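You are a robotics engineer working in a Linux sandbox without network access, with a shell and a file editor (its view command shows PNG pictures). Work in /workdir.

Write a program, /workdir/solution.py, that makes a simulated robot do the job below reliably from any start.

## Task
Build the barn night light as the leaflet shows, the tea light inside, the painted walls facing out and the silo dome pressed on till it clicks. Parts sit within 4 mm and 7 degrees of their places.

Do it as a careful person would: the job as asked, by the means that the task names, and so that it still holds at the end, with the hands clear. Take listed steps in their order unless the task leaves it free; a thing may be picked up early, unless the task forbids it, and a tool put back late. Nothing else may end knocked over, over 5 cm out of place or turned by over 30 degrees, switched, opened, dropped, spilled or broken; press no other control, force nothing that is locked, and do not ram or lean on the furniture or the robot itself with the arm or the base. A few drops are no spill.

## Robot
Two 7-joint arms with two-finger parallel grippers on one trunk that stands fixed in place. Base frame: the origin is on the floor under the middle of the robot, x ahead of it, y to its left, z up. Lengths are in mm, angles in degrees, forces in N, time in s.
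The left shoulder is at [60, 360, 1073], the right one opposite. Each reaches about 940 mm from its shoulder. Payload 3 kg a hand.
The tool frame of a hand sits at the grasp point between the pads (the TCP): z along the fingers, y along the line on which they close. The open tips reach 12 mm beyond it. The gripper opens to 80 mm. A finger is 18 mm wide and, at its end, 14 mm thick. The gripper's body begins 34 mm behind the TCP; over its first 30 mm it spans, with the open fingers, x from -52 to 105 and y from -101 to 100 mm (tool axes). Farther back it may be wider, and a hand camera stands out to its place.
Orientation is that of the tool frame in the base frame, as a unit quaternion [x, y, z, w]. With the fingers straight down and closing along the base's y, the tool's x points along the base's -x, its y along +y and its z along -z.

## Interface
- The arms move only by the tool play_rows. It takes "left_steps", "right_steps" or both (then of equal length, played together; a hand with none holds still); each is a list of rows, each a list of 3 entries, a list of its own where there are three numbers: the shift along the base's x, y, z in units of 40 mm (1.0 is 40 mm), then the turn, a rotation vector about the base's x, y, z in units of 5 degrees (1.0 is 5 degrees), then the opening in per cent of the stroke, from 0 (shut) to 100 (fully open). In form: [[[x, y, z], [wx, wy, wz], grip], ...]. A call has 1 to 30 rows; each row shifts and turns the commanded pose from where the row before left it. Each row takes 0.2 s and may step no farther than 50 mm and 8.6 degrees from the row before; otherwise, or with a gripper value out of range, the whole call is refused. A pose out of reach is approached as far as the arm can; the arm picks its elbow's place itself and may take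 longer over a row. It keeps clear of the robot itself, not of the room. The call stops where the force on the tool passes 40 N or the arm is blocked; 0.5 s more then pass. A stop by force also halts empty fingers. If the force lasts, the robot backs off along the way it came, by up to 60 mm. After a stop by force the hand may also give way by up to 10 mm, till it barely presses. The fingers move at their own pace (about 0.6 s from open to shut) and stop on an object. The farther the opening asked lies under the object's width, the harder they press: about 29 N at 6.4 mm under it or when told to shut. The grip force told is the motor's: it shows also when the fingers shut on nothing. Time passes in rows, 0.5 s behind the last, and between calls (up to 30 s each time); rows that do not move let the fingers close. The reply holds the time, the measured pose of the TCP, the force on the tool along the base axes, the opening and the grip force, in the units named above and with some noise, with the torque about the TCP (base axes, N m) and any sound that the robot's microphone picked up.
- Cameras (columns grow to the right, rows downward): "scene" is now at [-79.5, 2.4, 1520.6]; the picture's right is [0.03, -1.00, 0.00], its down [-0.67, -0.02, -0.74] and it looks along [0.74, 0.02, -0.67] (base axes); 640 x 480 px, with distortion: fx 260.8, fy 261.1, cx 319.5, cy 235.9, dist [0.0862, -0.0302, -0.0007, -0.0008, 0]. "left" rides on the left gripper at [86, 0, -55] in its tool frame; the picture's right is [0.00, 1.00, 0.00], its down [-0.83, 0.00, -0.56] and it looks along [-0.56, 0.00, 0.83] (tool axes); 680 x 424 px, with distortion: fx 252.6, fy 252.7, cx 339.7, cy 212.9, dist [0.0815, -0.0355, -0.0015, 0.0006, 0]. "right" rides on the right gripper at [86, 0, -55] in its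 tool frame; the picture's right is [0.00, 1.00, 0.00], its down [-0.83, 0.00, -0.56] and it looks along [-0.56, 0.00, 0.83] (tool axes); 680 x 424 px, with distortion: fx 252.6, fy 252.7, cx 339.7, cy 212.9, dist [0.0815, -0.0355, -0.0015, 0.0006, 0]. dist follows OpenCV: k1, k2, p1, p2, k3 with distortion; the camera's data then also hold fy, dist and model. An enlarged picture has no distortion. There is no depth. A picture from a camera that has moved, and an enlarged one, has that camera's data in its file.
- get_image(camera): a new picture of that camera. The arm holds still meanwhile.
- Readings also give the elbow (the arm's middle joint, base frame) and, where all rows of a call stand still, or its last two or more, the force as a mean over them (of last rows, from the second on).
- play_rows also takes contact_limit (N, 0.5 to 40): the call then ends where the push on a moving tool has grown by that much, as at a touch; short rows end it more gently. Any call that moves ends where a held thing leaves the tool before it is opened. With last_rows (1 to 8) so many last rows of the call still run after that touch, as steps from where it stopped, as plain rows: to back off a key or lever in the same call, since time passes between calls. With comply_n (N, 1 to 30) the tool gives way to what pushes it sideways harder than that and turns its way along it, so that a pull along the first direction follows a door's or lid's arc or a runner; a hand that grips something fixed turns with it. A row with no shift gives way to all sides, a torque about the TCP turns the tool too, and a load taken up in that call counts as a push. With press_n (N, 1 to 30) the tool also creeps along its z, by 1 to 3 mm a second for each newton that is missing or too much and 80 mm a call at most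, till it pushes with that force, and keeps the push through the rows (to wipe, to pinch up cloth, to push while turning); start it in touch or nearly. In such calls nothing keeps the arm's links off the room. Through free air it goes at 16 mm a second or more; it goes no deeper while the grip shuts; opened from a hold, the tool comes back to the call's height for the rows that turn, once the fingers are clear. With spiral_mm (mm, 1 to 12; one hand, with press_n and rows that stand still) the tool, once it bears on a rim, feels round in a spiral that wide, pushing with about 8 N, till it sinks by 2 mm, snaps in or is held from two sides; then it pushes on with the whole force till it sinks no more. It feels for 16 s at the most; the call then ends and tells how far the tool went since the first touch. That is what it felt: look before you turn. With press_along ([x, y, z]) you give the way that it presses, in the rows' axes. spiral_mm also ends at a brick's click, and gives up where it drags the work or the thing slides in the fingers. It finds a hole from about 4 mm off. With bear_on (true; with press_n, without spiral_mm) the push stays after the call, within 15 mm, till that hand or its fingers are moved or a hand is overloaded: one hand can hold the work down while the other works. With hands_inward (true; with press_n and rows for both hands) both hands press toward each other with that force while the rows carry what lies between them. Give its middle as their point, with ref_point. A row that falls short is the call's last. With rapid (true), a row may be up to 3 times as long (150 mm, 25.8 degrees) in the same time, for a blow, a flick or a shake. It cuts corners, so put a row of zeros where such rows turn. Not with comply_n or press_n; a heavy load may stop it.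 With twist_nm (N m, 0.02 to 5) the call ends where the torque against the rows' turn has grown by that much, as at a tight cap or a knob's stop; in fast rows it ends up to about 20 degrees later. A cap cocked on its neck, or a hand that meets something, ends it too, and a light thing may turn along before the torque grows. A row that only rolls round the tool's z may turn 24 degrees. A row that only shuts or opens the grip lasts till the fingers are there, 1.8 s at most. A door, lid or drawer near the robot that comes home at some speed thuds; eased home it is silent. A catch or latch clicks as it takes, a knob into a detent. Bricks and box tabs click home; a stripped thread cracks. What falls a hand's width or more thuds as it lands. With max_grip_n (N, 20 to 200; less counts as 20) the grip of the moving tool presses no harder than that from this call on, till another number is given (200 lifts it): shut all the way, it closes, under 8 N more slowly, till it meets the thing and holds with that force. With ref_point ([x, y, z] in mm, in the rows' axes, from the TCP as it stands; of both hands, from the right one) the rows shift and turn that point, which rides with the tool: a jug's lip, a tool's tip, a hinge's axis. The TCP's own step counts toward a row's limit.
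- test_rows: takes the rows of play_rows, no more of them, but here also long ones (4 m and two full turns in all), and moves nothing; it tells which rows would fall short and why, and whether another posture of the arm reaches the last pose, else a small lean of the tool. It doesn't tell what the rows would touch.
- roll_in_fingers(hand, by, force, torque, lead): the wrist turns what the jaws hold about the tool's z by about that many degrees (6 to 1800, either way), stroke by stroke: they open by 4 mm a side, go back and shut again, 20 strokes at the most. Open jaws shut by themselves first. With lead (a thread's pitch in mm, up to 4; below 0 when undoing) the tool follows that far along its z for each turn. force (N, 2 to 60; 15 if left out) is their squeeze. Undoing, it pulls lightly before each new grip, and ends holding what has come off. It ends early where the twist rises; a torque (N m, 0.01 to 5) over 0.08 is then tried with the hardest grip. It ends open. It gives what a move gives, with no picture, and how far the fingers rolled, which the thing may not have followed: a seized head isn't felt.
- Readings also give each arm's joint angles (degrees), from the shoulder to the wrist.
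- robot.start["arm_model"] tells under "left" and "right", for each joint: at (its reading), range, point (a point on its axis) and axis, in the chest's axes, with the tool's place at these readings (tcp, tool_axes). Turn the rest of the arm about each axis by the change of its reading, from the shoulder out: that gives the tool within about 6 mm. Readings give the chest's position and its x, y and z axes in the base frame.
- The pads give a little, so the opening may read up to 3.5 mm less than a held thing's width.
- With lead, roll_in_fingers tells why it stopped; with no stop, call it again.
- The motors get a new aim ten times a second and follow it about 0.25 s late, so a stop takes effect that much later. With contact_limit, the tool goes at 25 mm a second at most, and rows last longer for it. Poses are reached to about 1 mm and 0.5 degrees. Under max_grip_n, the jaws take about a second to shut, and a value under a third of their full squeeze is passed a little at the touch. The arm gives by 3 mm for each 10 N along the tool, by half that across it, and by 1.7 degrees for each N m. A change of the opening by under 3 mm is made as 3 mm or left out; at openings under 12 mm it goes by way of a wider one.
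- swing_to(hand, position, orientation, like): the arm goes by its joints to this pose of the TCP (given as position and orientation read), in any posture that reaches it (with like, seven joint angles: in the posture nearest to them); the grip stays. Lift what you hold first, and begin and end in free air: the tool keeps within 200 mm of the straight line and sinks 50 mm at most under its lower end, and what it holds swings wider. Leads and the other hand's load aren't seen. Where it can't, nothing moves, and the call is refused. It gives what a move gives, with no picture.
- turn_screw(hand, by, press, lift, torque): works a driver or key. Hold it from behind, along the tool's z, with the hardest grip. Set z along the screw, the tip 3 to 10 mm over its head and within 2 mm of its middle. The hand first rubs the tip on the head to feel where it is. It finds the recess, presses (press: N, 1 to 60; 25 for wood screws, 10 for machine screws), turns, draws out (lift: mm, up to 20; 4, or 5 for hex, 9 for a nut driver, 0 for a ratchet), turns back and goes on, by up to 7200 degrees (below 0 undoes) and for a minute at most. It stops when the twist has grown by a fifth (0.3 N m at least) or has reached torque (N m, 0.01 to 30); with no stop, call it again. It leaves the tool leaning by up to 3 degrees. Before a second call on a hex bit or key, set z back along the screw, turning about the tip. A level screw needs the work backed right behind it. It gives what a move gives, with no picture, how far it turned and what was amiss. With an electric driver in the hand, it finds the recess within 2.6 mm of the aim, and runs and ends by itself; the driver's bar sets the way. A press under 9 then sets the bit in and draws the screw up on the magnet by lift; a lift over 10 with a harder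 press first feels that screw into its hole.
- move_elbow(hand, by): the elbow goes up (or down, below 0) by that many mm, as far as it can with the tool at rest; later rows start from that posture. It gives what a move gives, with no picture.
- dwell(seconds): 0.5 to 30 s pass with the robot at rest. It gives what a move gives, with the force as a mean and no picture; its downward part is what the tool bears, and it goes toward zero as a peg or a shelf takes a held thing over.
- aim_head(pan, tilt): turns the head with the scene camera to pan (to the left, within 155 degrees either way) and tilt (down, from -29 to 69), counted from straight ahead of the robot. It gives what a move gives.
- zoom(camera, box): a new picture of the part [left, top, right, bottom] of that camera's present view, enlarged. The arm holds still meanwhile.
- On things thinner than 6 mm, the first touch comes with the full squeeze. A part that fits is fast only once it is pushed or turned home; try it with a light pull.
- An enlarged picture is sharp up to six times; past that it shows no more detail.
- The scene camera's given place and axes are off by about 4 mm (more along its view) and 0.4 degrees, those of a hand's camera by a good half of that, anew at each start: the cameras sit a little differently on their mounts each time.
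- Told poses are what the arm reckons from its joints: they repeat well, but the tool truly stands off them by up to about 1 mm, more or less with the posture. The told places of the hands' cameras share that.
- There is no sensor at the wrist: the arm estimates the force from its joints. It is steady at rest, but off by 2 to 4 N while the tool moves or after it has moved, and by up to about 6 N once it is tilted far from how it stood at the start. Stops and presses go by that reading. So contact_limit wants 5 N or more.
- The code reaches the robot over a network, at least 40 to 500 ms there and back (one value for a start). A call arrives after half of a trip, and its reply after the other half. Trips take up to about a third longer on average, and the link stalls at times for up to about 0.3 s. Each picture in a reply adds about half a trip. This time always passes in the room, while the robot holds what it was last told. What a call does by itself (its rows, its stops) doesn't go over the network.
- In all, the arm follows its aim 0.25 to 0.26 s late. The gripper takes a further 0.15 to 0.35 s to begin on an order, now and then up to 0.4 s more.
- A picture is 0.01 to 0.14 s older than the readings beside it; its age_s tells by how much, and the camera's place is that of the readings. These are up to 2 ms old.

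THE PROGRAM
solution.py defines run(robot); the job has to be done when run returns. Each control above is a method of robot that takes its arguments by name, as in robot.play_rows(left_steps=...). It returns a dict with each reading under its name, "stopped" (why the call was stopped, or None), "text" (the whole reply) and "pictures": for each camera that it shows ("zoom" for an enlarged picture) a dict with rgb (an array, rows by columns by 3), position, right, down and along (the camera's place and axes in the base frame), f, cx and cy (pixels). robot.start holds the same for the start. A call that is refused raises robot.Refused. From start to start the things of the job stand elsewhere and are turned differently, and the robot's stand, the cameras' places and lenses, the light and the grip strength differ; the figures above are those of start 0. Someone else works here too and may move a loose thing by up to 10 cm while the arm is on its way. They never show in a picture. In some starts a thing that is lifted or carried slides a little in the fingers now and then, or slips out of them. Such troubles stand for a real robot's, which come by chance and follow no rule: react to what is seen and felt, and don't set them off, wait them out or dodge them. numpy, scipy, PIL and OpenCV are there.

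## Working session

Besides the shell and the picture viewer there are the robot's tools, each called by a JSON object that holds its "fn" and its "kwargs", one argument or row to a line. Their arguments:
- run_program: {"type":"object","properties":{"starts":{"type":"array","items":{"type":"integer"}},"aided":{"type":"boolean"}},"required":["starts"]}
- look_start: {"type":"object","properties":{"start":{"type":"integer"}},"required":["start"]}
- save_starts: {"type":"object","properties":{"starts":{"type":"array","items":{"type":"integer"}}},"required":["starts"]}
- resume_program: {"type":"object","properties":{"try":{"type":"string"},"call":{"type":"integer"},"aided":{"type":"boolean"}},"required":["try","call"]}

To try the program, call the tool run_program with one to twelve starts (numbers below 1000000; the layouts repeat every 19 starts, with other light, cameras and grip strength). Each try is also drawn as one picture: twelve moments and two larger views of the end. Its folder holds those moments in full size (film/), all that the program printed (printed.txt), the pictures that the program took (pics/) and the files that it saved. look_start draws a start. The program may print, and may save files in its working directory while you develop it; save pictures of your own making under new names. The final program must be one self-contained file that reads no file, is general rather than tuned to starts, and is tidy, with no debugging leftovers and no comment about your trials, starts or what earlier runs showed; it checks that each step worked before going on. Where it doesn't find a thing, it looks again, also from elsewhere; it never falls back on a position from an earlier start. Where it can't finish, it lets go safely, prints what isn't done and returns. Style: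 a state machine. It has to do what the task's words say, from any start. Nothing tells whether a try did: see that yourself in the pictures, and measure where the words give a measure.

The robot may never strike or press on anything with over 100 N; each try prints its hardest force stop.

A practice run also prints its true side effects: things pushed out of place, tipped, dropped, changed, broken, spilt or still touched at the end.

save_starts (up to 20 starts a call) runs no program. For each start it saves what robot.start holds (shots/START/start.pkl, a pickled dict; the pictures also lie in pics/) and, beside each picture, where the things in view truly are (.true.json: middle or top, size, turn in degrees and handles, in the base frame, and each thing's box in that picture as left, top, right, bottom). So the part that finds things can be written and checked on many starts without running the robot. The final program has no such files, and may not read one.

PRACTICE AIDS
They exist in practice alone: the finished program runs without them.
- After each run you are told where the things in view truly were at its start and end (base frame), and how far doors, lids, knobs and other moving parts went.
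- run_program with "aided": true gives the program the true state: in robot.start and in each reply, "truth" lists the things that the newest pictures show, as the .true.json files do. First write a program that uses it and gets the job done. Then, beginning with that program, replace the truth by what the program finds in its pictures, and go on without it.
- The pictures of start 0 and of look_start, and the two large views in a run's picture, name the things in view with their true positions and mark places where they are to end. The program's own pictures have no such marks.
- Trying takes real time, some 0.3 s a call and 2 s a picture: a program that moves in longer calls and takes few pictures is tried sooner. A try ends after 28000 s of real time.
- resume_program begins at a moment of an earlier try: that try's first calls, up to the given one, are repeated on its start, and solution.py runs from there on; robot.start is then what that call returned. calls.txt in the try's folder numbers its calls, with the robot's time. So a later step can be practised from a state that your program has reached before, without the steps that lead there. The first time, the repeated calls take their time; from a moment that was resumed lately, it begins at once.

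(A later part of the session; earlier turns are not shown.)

```bash
cd /workdir && cat src/2_vision.py; cat devwrap.py; cat drops.py
```

```text
# --------------------------------------------------------------------- seeing

OPPONENT = np.array([[0.12, 0.12, 0.12], [0.7, 0.0, -0.7], [-0.4, 0.8, -0.4]], np.float32).T


def tones_of(rgb):
    """Brightness and two hues, on a scale whose steps don't depend on the camera's gains.

    Brightness counts less, since it goes with the shadows.
    """
    return 100 * np.log(rgb + 15) @ OPPONENT


SEARCHED = np.arange(520, 1040, 4.0), np.arange(-660, 700, 4.0)     # x and y of the table in reach


@dataclass
class Match:
    """How well a model lies on a picture."""
    share: float = 0.0      # of the edge points in view, those found where the model has them
    count: int = 0
    least: float = 0.0      # the share among the edges that run the way that fits worst

    def good(self, share=0.55):
        return self.share >= share and self.count >= 12


class View:
    """An undistorted picture, with the things that may show in it."""

    def __init__(self, picture, camera, things, table_height, table_colour):
        self.rgb = picture["rgb"].astype(np.float32)
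        self.size = np.array(self.rgb.shape[1::-1])
        self.focal, self.centre = picture["f"], np.array([picture["cx"], picture["cy"]])
        self.camera, self.eye = camera, camera[:3, 3]
        self.things, self.table_height, self.table_colour = things, table_height, table_colour

    def project(self, points):
        local = (points - self.eye) @ self.camera[:3, :3]
        return self.centre + self.focal * local[..., :2] / np.maximum(local[..., 2:], 1.0)

    def rays(self, pixels):
        local = np.concatenate([(pixels - self.centre) / self.focal, np.ones_like(pixels[..., :1])], -1)
        return unit(local @ self.camera[:3, :3].T)

    def shows(self, pixels):
        return ((pixels > 4) & (pixels < self.size - 5)).all(-1)

    @staticmethod
    def sample(image, pixels):
        return cv2.remap(image, pixels.astype(np.float32), None, cv2.INTER_LINEAR,
                         borderMode=cv2.BORDER_REPLICATE)

    def render(self, pixels):
        """The distance and the colour that the models give at these pixels."""
        rays = self.rays(pixels)
        depth = (self.eye[2] - self.table_height + 3) / np.maximum(-rays[:, 2], 1e-3)
        colour = np.tile(self.table_colour, (len(rays), 1))
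        for thing in self.things:
            if not thing.known:
                continue
            to_middle, pose = thing.middle() - self.eye, thing.pose
            near = np.flatnonzero(to_middle @ to_middle - (rays @ to_middle) ** 2 < thing.shape.radius ** 2)
            if len(near):
                reach, coat, normal = thing.shape.cast(apply(inv(pose), self.eye), rays[near] @ pose[:3, :3])
                hit = reach < depth[near]
                depth[near[hit]] = reach[hit]
                colour[near[hit]] = coat[hit] * (0.62 + 0.38 * np.maximum(normal[hit] @ pose[2, :3], -0.3))[:, None]
        return depth, colour

    def edges(self, things, faint=False):
        """The clean, unhidden edges of the things: points, normals in the picture, colour steps.

        With `faint`, edges between like colours count too; their step is unknown and given as zero.
        """
        points, tangents = np.hstack([thing.edges_from(self.eye) for thing in things])
        pixels = self.project(points)
        keep = np.flatnonzero(self.shows(pixels))
        keep = keep[::len(keep) // 1200 + 1]
        keep = keep[self.render(pixels[keep])[0] > norm(points[keep] - self.eye) - 0.7]
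        points, pixels = points[keep], pixels[keep]
        normals = unit(self.project(points + 0.1 * tangents[keep]) - pixels)[:, ::-1] * (-1, 1)
        beside = pixels + np.array([-2, -0.5, 0.5, 2])[:, None, None] * normals
        tones = tones_of(self.render(beside.reshape(-1, 2))[1]).reshape(4, -1, 3)
        steps = tones[2] - tones[1]
        blur = norm(tones[1] - tones[0]) + norm(tones[3] - tones[2])
        clean = (norm(steps) > 12) & (blur < 0.4 * norm(steps))
        unknown = faint & (norm(steps * (1, 4, 4)) < 24) & (blur < 6)
        steps[unknown], clean[unknown] = 0, True
        return points[clean], normals[clean], steps[clean]

    def offsets(self, points, normals, steps, reach):
        """How far along its normal (px) each edge lies in the picture; nan where it doesn't show."""
        limit = np.clip(reach * self.focal / norm(points - self.eye), 2.5, 60)
        along = np.arange(-np.ceil(limit.max()) - 3, np.ceil(limit.max()) + 3.1, 0.5)
        line = self.project(points)[:, None] + along[:, None] * normals[:, None]
        aside = normals[:, None, ::-1] * (-1, 1)
        colours = sum(self.sample(self.rgb, line + k * aside) for k in (-1, 0, 1)) / 3
        response = norm(gaussian_filter1d(colours, 1.4, axis=1, order=1) @ OPPONENT * (2, 1, 1))
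        change = 6 * gaussian_filter1d(tones_of(colours), 2.0, axis=1, order=1)
        expected = norm(steps)[:, None]
        likeness = np.where(expected, (unit(change) * unit(steps)[:, None]).sum(2), 1)
        sharpness = (response - 1.2 * gaussian_filter1d(response, 6, axis=1)) / 1.2
        strength = np.where(expected, likeness * norm(change) / (expected + 1e-9), sharpness)
        peak = ((response == maximum_filter(response, (1, 3))) & (likeness > 0.35)
                & (strength > 0.15) & (response > 0.6) & (abs(along) <= limit[:, None]))
        merit = peak * likeness * np.minimum(strength, 0.8) * (1 - 0.6 * (along / limit[:, None]) ** 2)
        row, best = np.arange(len(points)), merit.argmax(1).clip(1, len(along) - 2)
        before, at, after = (response[row, best + k] for k in (-1, 0, 1))
        fine = 0.25 * (before - after) / np.minimum(before - 2 * at + after, -1e-6)
        return np.where(peak[row, best], along[best] + fine, np.nan)

    def gauge(self, things, reach, nudges, faint):
        """One row for each edge point of the things.

        It holds the normal (2), the offset, the pixels to a mm, the lens's
        possible error, and how far each of the small motions would move it.
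        """
        points, normals, steps = self.edges(things, faint)
        if len(points) < 4:
            return np.zeros((0, 5 + len(nudges)))
        pixels = self.project(points)
        return np.column_stack([
            normals, self.offsets(points, normals, steps, reach), self.focal / norm(points - self.eye),
            0.005 * self.focal * (norm(pixels - self.centre) / self.focal) ** 3,
            *[((self.project(apply(nudge, points)) - pixels) * normals).sum(1) for nudge in nudges]])

    def strange_edges(self):
        """For each of eight directions, a map of the picture's edges that no known thing accounts for."""
        down, right = np.gradient(cv2.GaussianBlur(tones_of(self.rgb), (0, 0), 1.2), axis=(0, 1))
        steepest = np.hypot(norm(down), norm(right)) + 1e-6
        grain = cv2.medianBlur(np.uint8(100 * np.minimum(steepest, 1.2)), 17) / 100
        known = np.zeros(steepest.shape, np.uint8)
        for thing in self.things:
            if thing.known and thing.shape in (BOARD, RACK):
                pixels = self.project(apply(thing.pose, thing.shape.points))
                known[tuple(pixels[self.shows(pixels)].round().astype(int).T[::-1])] = 1
            elif thing.known and thing.shape is not PALM and (thing.middle() - self.eye) @ self.camera[:3, 2] > 60:
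                cv2.fillConvexPoly(known, self.outline(thing.corners()), 1)
        strength = np.clip(2 * (steepest - 2.2 * grain - 0.2), 0, 1) * (1 - cv2.dilate(known, np.ones((7, 7))))
        return np.array([strength * (norm(np.cos(a) * right + np.sin(a) * down) / steepest) ** 8
                         for a in np.arange(8) * np.pi / 8], np.float32)

    def votes(self, maps, thing, shifts):
        """How well the thing's edges lie along those in the maps, for each of these shifts of it."""
        points, tangents = thing.edges_from(self.eye)
        some = np.linspace(0, len(points) - 1, 70).astype(int)
        pixels = self.project(points[some])
        along = self.project(points[some] + tangents[some]) - pixels
        way = np.round(np.arctan2(along[:, 0], -along[:, 1]) * 8 / np.pi).astype(int) % 8
        moved = self.project(thing.middle() + shifts) - self.project(thing.middle())
        column, row = np.clip((pixels + moved[:, None] + 0.5).astype(int), 0, self.size - 1).T
        return norm(along) @ maps[way[:, None], row, column] / norm(along).sum()

    def balance(self):
        """Scales the colours so that the table looks as it does to the scene camera."""
        pixels = self.project(np.stack(np.meshgrid(*SEARCHED, self.table_height), -1)[:, 20:, 0])
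        self.rgb *= self.table_colour / np.median(self.sample(self.rgb, pixels)[self.shows(pixels)], 0)

    def likeness(self, colour):
        """A map of how much each pixel looks like this colour, in light or in shade."""
        smooth = cv2.GaussianBlur(self.rgb, (0, 0), 1.0)
        ratio = np.log((smooth + 10) / (np.float32(colour) + 10))
        light = ratio.mean(2)
        off_hue = norm(ratio - light[..., None]) / (0.16 + 0.3 * np.log(colour).std())
        off_light = np.maximum(abs(light + 0.25) - 0.45, 0) / 0.15
        return np.exp(-0.5 * (off_hue ** 2 + off_light ** 2)).astype(np.float32)

    def on_level(self, pixels, height):
        rays = self.rays(pixels)
        return self.eye + rays * ((height - self.eye[2]) / np.minimum(rays[..., 2:], -1e-3))

    def outline(self, points):
        return cv2.convexHull(self.project(points).round().astype(np.int32))[:, 0]

    def guesses(self, shape, poses, count):
        """Where on the table the picture has the shape's colour and outline, best first.

        `poses` are the ways in which it may stand, each at x = y = 0.
        """
        alike = self.likeness(shape.colours[0])
        alike *= alike > self.likeness(self.table_colour)
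        for thing in self.things:
            if thing.known and thing.carrier is None and thing.shape is not PALM:
                cv2.fillConvexPoly(alike, self.outline((thing.corners() + thing.middle() / 4) * 0.8), 0)
        places = np.stack(np.meshgrid(*SEARCHED, apply(poses[0], shape.middle)[2]), -1)[:, :, 0]
        pixels = self.project(places)
        filled, around = (cv2.GaussianBlur(self.sample(alike, pixels) * self.shows(pixels), (0, 0), shape.radius / k)
                          for k in (12, 5))
        filled -= 0.8 * around
        seeds = np.argwhere((filled == maximum_filter(filled, 7)) & (filled > 0.05))
        found = []
        for seed in sorted(seeds, key=lambda s: -filled[tuple(s)])[:2 * count]:
            for pose in poses:
                pose = shift(*places[tuple(seed)][:2]) @ pose
                outline = self.outline(apply(pose, shape.corners))
                rim = int(np.ptp(outline, axis=0).max() / 12) + 2
                corner, size = outline.min(0) - rim, np.ptp(outline, axis=0) + 2 * rim + 1
                if (size > 1.5 * self.size).any():
                    continue
                body = cv2.fillConvexPoly(np.zeros(size[::-1], np.float32), outline - corner, 1)
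                around = cv2.dilate(body, np.ones((2 * rim + 1,) * 2)) - body
                patch = cv2.warpAffine(alike, np.c_[np.eye(2), size // 2 - corner], 2 * size)
                scores = cv2.matchTemplate(patch, body / body.sum() - around / around.sum(), cv2.TM_CCORR)
                _, score, _, best = cv2.minMaxLoc(scores)
                middle = apply(pose, shape.middle)
                moved = self.on_level(self.project(middle[None]) + best - size // 2, middle[2])[0]
                found.append((score, shift(*(moved - middle)) @ pose))
        return [pose for _, pose in sorted(found, key=lambda f: -f[0])[:count]]


def fit(views, thing, spread, reach, about=None):
    """Moves the thing till its edges lie on those in the pictures.

    `spread` is the doubt about each of the three shifts and turns, in the
    frame `about` (by default the thing's own); `reach` is how far to search.
    """
    about = thing.pose if about is None else about
    start, spread, six = inv(about) @ thing.pose, np.array(spread, float), np.zeros(6)
    group = [t for t in views[0].things if t.rides_on(thing)]
    reaches = [reach * 0.6 ** k for k in range(8) if reach * 0.6 ** k > 1.3]
    for reach in reaches[:1] + reaches + [1.0]:
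        nudges = [about @ motion(six + 0.01 * d) @ inv(about @ motion(six)) for d in np.diag(spread)]
        rows = np.vstack([view.gauge(group, reach, nudges, thing.astray) for view in views])
        found = rows[np.isfinite(rows[:, 2])]
        if len(found) < 8:
            return Match(0.0, len(rows))
        (offsets, scale, lens_error), slopes = found[:, 2:5].T, found[:, 5:] / 0.01
        drift, change = six / np.maximum(spread, 1e-9), np.zeros(6)
        for width in (1.0, 0.6, 0.4, 0.25, 0.2):
            noise = np.maximum(width * reach * scale, 0.45 + lens_error / 2)
            weight = 0.15 / (noise ** 2 + (offsets - slopes @ change) ** 2) * min(reach, 3) ** 2
            change = np.linalg.solve((slopes.T * weight) @ slopes + np.eye(6), (slopes.T * weight) @ offsets - drift)
        six += change * spread
        thing.pose = about @ motion(six) @ start
    leeway = np.maximum((0.5 if len(views) == 1 else 0.9) * scale, 0.9) + lens_error
    close, normals = found[abs(offsets - slopes @ change) < leeway, :2], rows[:, :2]
    shares = np.linalg.eigvals(np.linalg.solve(normals.T @ normals + np.eye(2), close.T @ close))
    return Match(len(close) / len(rows), len(rows), shares.real.min())


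def refine(views, thing, spread, reach, share=0.4):
    """Fits the thing if it shows, and tells whether it does."""
    before = thing.local
    found = fit(views, thing, spread, reach).good(share)
    thing.local = thing.local if found else before
    return found


def best_fit(views, thing, poses):
    """Fits the thing freely from each of the poses and keeps the best. Of equals, the nearest to the first wins."""
    best, best_score = None, 20
    others = np.array([other.middle() for other in views[0].things if other.known and not other.rides_on(thing)])
    for thing.pose in poses:
        match = fit(views, thing, (4, 4, 5, 10, 10, 8), 6, shift(*thing.middle()))
        score = (match.share - 0.4) * match.count * (1 - norm(six_of(inv(poses[0]) @ thing.pose)[3:]) / 1800)
        if score > best_score and match.good(0.6) and norm(others - thing.middle()).min() > 7:
            best, best_score = thing.pose, score
    thing.pose = poses[0] if best is None else best
    return best is not None


def tumbles(views, thing, site, on_table):
    """Poses near the site in which a thing that has fallen would account for strange edges."""
    maps = [view.strange_edges() for view in views]
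    places = site + np.stack(np.meshgrid(*[np.arange(-180, 181, 2.0)] * 2, 0), -1)[:, :, 0]
    strange, seen = np.zeros((2, *places.shape[:2]))
    for view, edges in zip(views, maps):
        pixels = view.project(places)
        shown = view.shows(pixels) & (on_table(view.on_level(pixels, view.table_height)) > 4)
        strange += shown * view.sample(cv2.blur(edges.max(0), (3, 3)), pixels)
        seen += shown
    strange = cv2.GaussianBlur(strange / (seen + 0.5), (0, 0), thing.shape.radius / 4)
    seeds = sorted(np.argwhere((strange == maximum_filter(strange, 15)) & (strange > 0.01)), key=lambda s: -strange[tuple(s)])
    stride = 1.5 + thing.shape.radius / 25
    shifts = stride * grid(range(-11, 12), range(-11, 12), [0])
    blur = round(stride * views[0].focal / norm(views[0].eye - site)) | 1
    maps = [np.array([cv2.blur(cv2.dilate(m, np.ones((blur, blur))), (blur, blur)) for m in edges]) for edges in maps]
    found = []
    for seed, stance in itertools.product([site] + [places[tuple(s)] for s in seeds[:5]], stances(thing.shape)):
        trials = []
        slabs = [t.shape.distance(apply(inv(t.pose), seed[None]) * (1, 1, 0) - UP * 9) for t in views[0].things[:2]]
        for level, yaw in itertools.product([0] * int(min(slabs) > -8) + [19] * int(min(slabs) < 25), range(0, 360, 12)):
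            thing.local = shift(*seed[:2], views[0].table_height + level) @ turn(z=yaw) @ stance
            votes = sum(view.votes(edges, thing, shifts) for view, edges in zip(views, maps))
            trials.append((votes.max(), yaw, shift(*shifts[votes.argmax()]) @ thing.local))
        trials.sort(key=lambda trial: -trial[0])
        found += trials[:1] + [trial for trial in trials if abs(wrap(trial[1] - trials[0][1])) > 50][:1]
    thing.local = None
    return [pose for _, _, pose in sorted(found, key=lambda trial: -trial[0])]


def stances(shape):
    """The ways in which a shape may come to rest, each with its middle over the origin."""
    if shape in (WHITE_RING, RED_RING):
        tips = [turn(x=tip) for tip in (0, 30, 60, 90)]
    elif shape in ROUND:
        tips = [turn(x=tip) for tip in (0, 30, 90, 135, 180)]
    elif shape in (CUPOLA, ROOF):
        tips = [turn(), turn(x=85), turn(y=85), turn(x=180), turn(y=130)]
    else:
        tips = [turn(x=tip) for tip in (0, 30, -30, 52, -52, 74, -74, 90, -90)] + [turn(y=76), turn(y=-76)]
    tips = [tip @ shift(*-shape.middle) for tip in tips]
    return [shift(z=-apply(tip, shape.corners)[:, 2].min()) @ tip for tip in tips]


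def camera_of(picture):
    pose = np.eye(4)
    pose[:3] = np.column_stack([picture[key] for key in ("right", "down", "along", "position")])
    return motion(six_of(pose))




# ======================================================== development logging
import pickle as _pk, time as _time, traceback as _tb, builtins as _bi
np.set_printoptions(suppress=True, precision=2, linewidth=200)
_LOG = open("log.txt", "w"); _FITS = []; _S = dict(n=0, t=0.0, truth=None, pic=0)
def _log(*a): _bi.print(f"[{_S['n']} {_S['t']:.0f}]", *a, file=_LOG, flush=True)
def print(*a):
    _log("PRINT", *a)
    if "is on" not in str(a[0]): _bi.print(f"[{_S['n']}]", *a)
class _Rec:
    def __init__(s, r): s._r = r; s.start = r.start; s.Refused = r.Refused
    def __getattr__(s, name):
        def call(**k):
            r = getattr(s._r, name)(**k); _S['n'] += 1; _S['t'] = r.get('time', _S['t'])
            if r.get('truth'): _S['truth'] = r['truth']
            if name == 'zoom':
                _S['pic'] = _S['n']; _log('zoom', k['camera'], k['box']); return r
            h = k.get('hand') or ('left' if 'left_steps' in k else 'right')
            odd = {a: b for a, b in r.items() if not a.startswith(('left', 'right', 'time', 'chest', 'head', 'text', 'pict', 'truth', 'stopped'))}
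            if odd: _log('  odd', odd)
            rows = k.get(h + '_steps'); d = np.sum([x[0] for x in rows], 0) * 40 if rows else ''
            extra = [l for l in r['text'].split('\n') if l and not l.startswith(('left_', 'right_', 'time', 'chest', 'head')) and 'joints allow' not in l]
            _log(name[:5], h[0], len(rows or []), d, k.get('contact_limit', ''), '->', r[h + '_position'], 'F', r[h + '_wrist_force'], 'o', r[h + '_opening'], 'q', np.round(r[h + '_joint angles']).astype(int), ' | '.join(extra)[:260])
            _watch(r, h)
            return r
        return call
_W = {}
def _watch(r, h):
    job = _S.get('job')
    if not job or not r.get('truth'): return
    arm = getattr(job.bench, h)
    T = shift(*r[h + '_position']); T[:3, :3] = Rotation.from_quat(r[h + '_orientation']).as_matrix()
    for t in job.bench.things:
        if t.carrier is not arm.palm:
            if t.carrier is None or t.carrier.shape is not PALM: _W.pop(t.name, None)
            continue
        c = [q for q in r['truth'] if t.name.split()[-1] in q['name']]
        if not c: continue
        m = apply(T @ t.local, t.shape.middle); q = min(c, key=lambda q: norm(m - q['centre'])); loc = apply(inv(T), q['centre'])
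        if t.name not in _W:
            if norm(m - q['centre']) > 30: continue
            _W[t.name] = apply(t.local, t.shape.middle)
        if norm(loc - _W[t.name]) > 2.6 and norm(_W[t.name]) < 90:
            _log('  SLIP', t.name, 'tool-frame', loc - _W[t.name], 'at', q['centre'], 'tilt', q['tilt'], 'yaw', q['yaw']); _W[t.name] = loc
_fit0 = fit
_init0 = View.__init__
def _init(self, *a):
    _init0(self, *a); self.pic = _S['pic']
View.__init__ = _init
def _rec(v, thing, **k):
    idx = {id(t): i for i, t in enumerate(v.things)}
    job = _S.get('job')
    if job: idx.update({id(job.bench.left.palm): len(v.things) - 6, id(job.bench.right.palm): len(v.things) - 3})
    return dict(pic=v.pic, camera=v.camera, f=v.focal, c=v.centre, colour=np.array(v.table_colour), thing=idx.get(id(thing)), truth=_S['truth'],
                state=[(idx.get(id(t.carrier)), t.local) for t in v.things], **k)
def _err(thing, within=12):
    err = ''
    for t in _S['truth'] or []:
        d = thing.middle() - t['centre']
        if norm(d) < within and thing.name.split()[-1] in t['name']: err = f"true-err {d} {wrap(2 * (yaw_of(thing.pose) - t['yaw'])) / 2:.1f} tilt {t['tilt']}"
    return err
def fit(views, thing, spread, reach, about=None, **k):
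    if _S.get('quiet'): return _fit0(views, thing, spread, reach, about, **k)
    rec = _rec(views[0], thing, spread=spread, reach=reach, about=about)
    if len(views) > 1: rec['views'] = [_rec(v, thing) for v in views]
    before = thing.pose; frame = before if about is None else about
    m = _fit0(views, thing, spread, reach, about, **k)
    if (reach == 2.2 and m.share + m.least < 0.95) or (reach == 12 and m.share < 0.45): return m
    _FITS.append(rec)
    _log(f"  fit#{len(_FITS) - 1}", thing.name, f"{m.share:.2f}/{m.count}/{m.least:.2f}", six_of(inv(frame) @ thing.pose @ inv(before) @ frame), '@', thing.pose[:3, 3], f"{yaw_of(thing.pose):.1f}", _err(thing))
    return m
def _wrap(name):
    f = getattr(Job, name)
    def g(self):
        t0 = _time.process_time(); _log('==', name, self.step.part.name if self.step else '')
        if name in ('pick',): _log('  plan', self.arm.side, six_of(self.plan.grasp.pose @ DOWN), self.plan.first, self.plan.last)
        if name == 'drag': _log('  haul', self.haul.base.name, self.haul.way[0], self.haul.way[-1])
        r = f(self)
        if name == 'insert' and self.way_back and abs(self.sag()) > 1.5: _log('  SAG %.1f' % self.sag())
        if _time.process_time() - t0 > 3: _log('  cpu %.1f' % (_time.process_time() - t0))
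        return r
    setattr(Job, name, g)
_names = list(vars(Job))
for _n in _names[_names.index('survey'):_names.index('finish') + 1]: _wrap(_n)
def run(robot):
    t0 = _time.time()
    try: _S['job'] = Job(_Rec(robot)); _S['job'].run()
    except Exception: _log(_tb.format_exc()); _bi.print(_tb.format_exc()[-900:])
    _pk.dump(_FITS, open('fits.pkl', 'wb')); _log('real', _time.time() - t0, 'cpu', _time.process_time())

def run(robot):
    rng = np.random.RandomState(int(abs(robot.start['left_position'][0]) * 100))
    job = Job(_Rec(robot)); b = job.bench; out = []
    b.board_haul = lambda: None
    def rec(v):
        idx = {id(t): i for i, t in enumerate(v.things)}
        return dict(pic=v.pic, camera=v.camera, f=v.focal, c=v.centre, colour=np.array(v.table_colour), thing=idx[id(part)], truth=_S['truth'], state=[(idx.get(id(t.carrier)), t.local) for t in v.things])
    job.survey(); job.calibrate(); job.survey()
    steps = [s for s in b.steps if s.part.carrier] + [s for s in b.steps if not s.part.carrier]
    par = rng.randint(2)
    for i, step in enumerate(steps):
      try:
        part = step.part; job.todo = [step]; racked = part.carrier is not None
        job.plan_for = lambda s: b.plan(s.part, s.part, s.grasps or GRASPS[s.part.shape], *[[s.part.pose @ turn(z=a) for a in job.turns(s.part)]] * 2)
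        st = job.choose
        while st != job.carry: st = st()
        arm = job.arm; w = job.plan.grasp.width
        if racked and (i + par + (i > 4)) % 2 and part.shape is not HEART:
            b.travel(arm, shift(440, 380, 950) @ turn(z=twist_of(arm.pose)) @ DOWN); arm.set_grip(w + 20); part.carrier = part.local = None
            b.missing = lambda: []
            continue
        b.missing = lambda: []
        way = (b.board.pose[:3, 3] - part.pose[:3, 3]) * (1, 1, 0)
        far = rng.rand() < 0.55
        h = 115 if far else rng.uniform(5, 115)
        d = unit(way) * rng.uniform(0, 1) ** (2 if racked else 1) * min(norm(way), 260) * far + np.r_[rng.randn(2) * 2.5, 0]
        arm.move((raised(arm.pose, h), FAST))
        if norm(d) > 25: arm.move((shift(*d - 20 * unit(d)) @ arm.pose, FAST)); d = 20 * unit(d)
        rows = [[(d / 120).tolist(), [0, 0, 0], (w + 3) / .8]] * 4
        arm.read(job.robot.play_rows(**{arm.side + '_steps': rows})); arm.grip = w + 3
        site = part.middle(); site[2] = 755; part.carrier = part.local = None; job.way_back = None
        views = []
        for side in (-60, 50, -140):
            p = b.aimed(arm, site, turn(z=side * arm.sign) @ turn(y=12) @ DOWN, 990)
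            if arm.strain(p) < 1:
                b.travel(arm, p, 80); views.append(rec(b.look(arm, site + box(85, 85, (0,), 0)[0])))
        out.append(dict(name=part.name, site=site, h=h, views=views))
        if not racked:
            b.rest(); job.robot.aim_head(pan=2, tilt=42); pic = job.robot.zoom(camera="scene", box=[160, 120, 480, 360])["pictures"]["zoom"]
            out[-1]['scene'] = rec(b.view(pic, b.scene_error @ camera_of(pic)))
      except (Trouble, robot.Refused) as e:
        _log('TROUBLE', e)
        if job.way_back: part.carrier = part.local = job.way_back = None
        try: job.let_go()
        except Exception: pass
      except Exception: _bi.print(_tb.format_exc()[-900:]); break
    _pk.dump(out, open('fits.pkl', 'wb'))
```

```bash
cd /workdir && cat ed.py tr.py dd.py lg.sh keep.sh pic.py; awk 'length>120{print FILENAME": "FNR": "length}' src/*.py; ls runs keep | head -80; df -h . | tail -1
```

```text
def sub(f,a,b,n=1):
    f='/workdir/'+(f if '.' in f else {'1':'src/1_kit.py','2':'src/2_vision.py','3':'src/3_arm.py','4':'src/4_bench.py','5':'src/5_job.py'}[f])
    s=open(f).read();assert s.count(a)==n,(s.count(a),a);open(f,'w').write(s.replace(a,b))
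# route planning on the located drop samples
from tl import *
R={r[0]:r for r in pickle.load(open('data/tl_all.pkl','rb'))}
def desc(p):
    g=p.grasp;return f"{p.arm.side[0]} w{g.width:.0f} @{np.round(apply(p.hold,(0,0,3.5))).astype(int)} c{g.cost:.1f}".replace('  ',' ').replace('[ ','[')+(' > '+desc(p.then) if p.then else '')
def one(i):
    if R[i][1] is None: return f'{i} -'
    b,V,part,q,step=bench(i);t0=time.time()
    for t,l in zip(b.things,R[i][4]): t.local=l
    part.astray=True;k=b.steps.index(step);tilt=angle(part.pose[:3,2],UP)
    if tilt<13 and 'all' not in sys.argv: return None
    for s in b.steps[:k]: s.part.local=None
    starts=cheapest(b.pickups(part));t1=time.time()
    for t in b.things[2:]:
        if t is not part: t.local=None
    b.board.local=shift(660,70,762)@turn(z=-95)
    for s in b.steps[:k]: s.part.carrier,s.part.local=s.base,s.seat
    p=b.relay(step,starts)
    return f"{i} {part.name} t{tilt:.0f} n{len(starts)} "+(f"[{p.cost:.0f}] "+desc(p) if p else 'NONE '+(desc(starts[0]) if starts else str(part.middle())))+f" {t1-t0:.0f}+{time.time()-t1:.0f}s"
if __name__=='__main__':
    I=[int(a) for a in sys.argv[1:] if a.isdigit()] or range(len(S))
    with mp.Pool(2) as P:
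        for r in P.imap(one,I,1):
            if r: print(r,flush=True)
import rf
from rf import *
def samples():
    out=[]
    for d in sorted(glob.glob('/workdir/keep/020_*')):
        n='20_'+d.split('start')[1]
        for s in fits(n): s['run']=n;out.append(s)
    return out
def views(s):
    """views sharing one set of things, each with its own hands"""
    V=[];things=None
    for r in s['views']:
        v,t=scene(s['run'],r)
        things=things or v.things[:-6];v.things=things+v.things[-6:];V.append(v)
    return V,things[s['views'][0]['thing']]
def truth(s,V,part):
    c=[q for r in s['views'] for q in r['truth'] if part.name.split()[-1] in q['name'] and q['centre'][2]>700 and all(norm(t.middle()-q['centre'])>5 for t in V[0].things if t.known)]
    c=[q for q in c if norm((s['site']-q['centre'])[:2])<(60 if 'ring' in part.name else 260)]
    return min(c,key=lambda q:norm(s['site']-q['centre'])) if c else None
if __name__=='__main__':
    S=samples();ims=[];ims2=[]
    for i,s in enumerate(S):
        V,part=views(s);q=truth(s,V,part);c=np.array(q['centre']) if q else s['site']
        v=min(V,key=lambda v:norm((v.project(c)-v.size/2)/v.size));p=v.project(c);k=170/(150*v.focal/norm(c-v.eye))
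        im=cv2.warpAffine(v.rgb.astype(np.uint8),np.array([[k,0,85-k*p[0]],[0,k,85-k*p[1]]]),(170,170))
        cv2.putText(im,f"{i} {part.name.split()[-1][:4]} "+(f"t{q['tilt']} d{norm((s['site']-c)[:2]):.0f}" if q else '?'),(2,12),0,.42,(0,255,0),1,cv2.LINE_AA)
        (ims2 if part.shape in rf.ROUND+(rf.ROOF,rf.CUPOLA) else ims).append(im)
    show(ims,8,out='m1.png');show(ims2,9,out='m2.png');print(len(ims),len(ims2),V[0].size,V[0].focal)
#!/bin/bash
# lg.sh RUNDIR from to  : compact log between call numbers
awk -v a=$2 -v b=$3 '{n=substr($1,2)+0; if(n>=a&&n<=b)print}' runs/$1/log.txt | sed -E 's/ q \[[^]]*\]//; s/play_ //; s/ +/ /g; s/\[ /[/g; s/the force on the tool changed by as much as was asked/TOUCH/' | grep -v " zoom " | cut -c1-${4:-200}
#!/bin/bash
cd /workdir; for d in runs/$1_*; do k=keep/$(basename $d); mkdir -p $k/pics; cp $d/log.txt $d/fits.pkl $k/; ln -f $d/pics/*_zoom.png $k/pics/ 2>/dev/null || cp $d/pics/*_zoom.png $k/pics/; done
# pic.py RUN_START:call ... -> m.png with the zoom picture at or after that call
import sys,glob,cv2,numpy as np
from dev import show
ims=[]
for a in sys.argv[1:]:
    n,c=a.split(':');d=(glob.glob('/workdir/keep/%03d_start%s'%(int(n.split('_')[0]),n.split('_')[1]))+glob.glob('/workdir/runs/%03d_start%s'%(int(n.split('_')[0]),n.split('_')[1])))[0]
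    zs=[int(l[1:].split()[0]) for l in open(d+'/log.txt') if '] zoom ' in l];i=min(i for i,z in enumerate(zs) if z>=int(c))
    im=cv2.imread(sorted(glob.glob(d+'/pics/*_zoom.png'),key=lambda f:int(f.split('/')[-1].split('_')[0]))[i])[:,:,::-1]
    s=min(680/im.shape[1],424/im.shape[0]);im=cv2.resize(im,None,fx=s,fy=s);o=np.zeros((424,680,3),np.uint8);o[:im.shape[0],:im.shape[1]]=im[:424,:680];ims.append(o);print(zs[i])
show(ims,2)
src/2_vision.py: 274: 126
src/2_vision.py: 283: 121
src/3_arm.py: 255: 123
src/4_bench.py: 288: 121
src/4_bench.py: 387: 123
src/4_bench.py: 399: 125
src/4_bench.py: 402: 128
src/4_bench.py: 422: 125
src/4_bench.py: 432: 122
src/5_job.py: 146: 130
src/5_job.py: 147: 125
keep:
015_start19
015_start4
017_start10
017_start19
017_start4
017_start7
018_start10
018_start11
018_start19
018_start2
018_start3
018_start6
018_start7
018_start9
019_start1
019_start10
019_start11
019_start12
019_start13
019_start14
019_start2
019_start5
019_start7
019_start8
020_start20
020_start21
020_start22
020_start24
020_start25
020_start26
020_start30
020_start32
021_start15
021_start16
021_start17
021_start18
022_start0

runs:
002_start0
004_start0
005_start0
006_start0
007_start0
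008_start0
009_start4
009_start5
010_start5
011_start8
012_start4
012_start8
013_start19
013_start20
013_start23
013_start29
014_start19
015_start19
015_start4
016_start19
017_start10
017_start19
017_start4
017_start7
018_start10
018_start11
018_start19
018_start2
018_start3
018_start6
018_start7
018_start9
019_start1
019_start10
019_start11
019_start12
019_start13
019_start14
019_start2
019_start5
/dev/vda        252G  4.0G   78G   5% /
```

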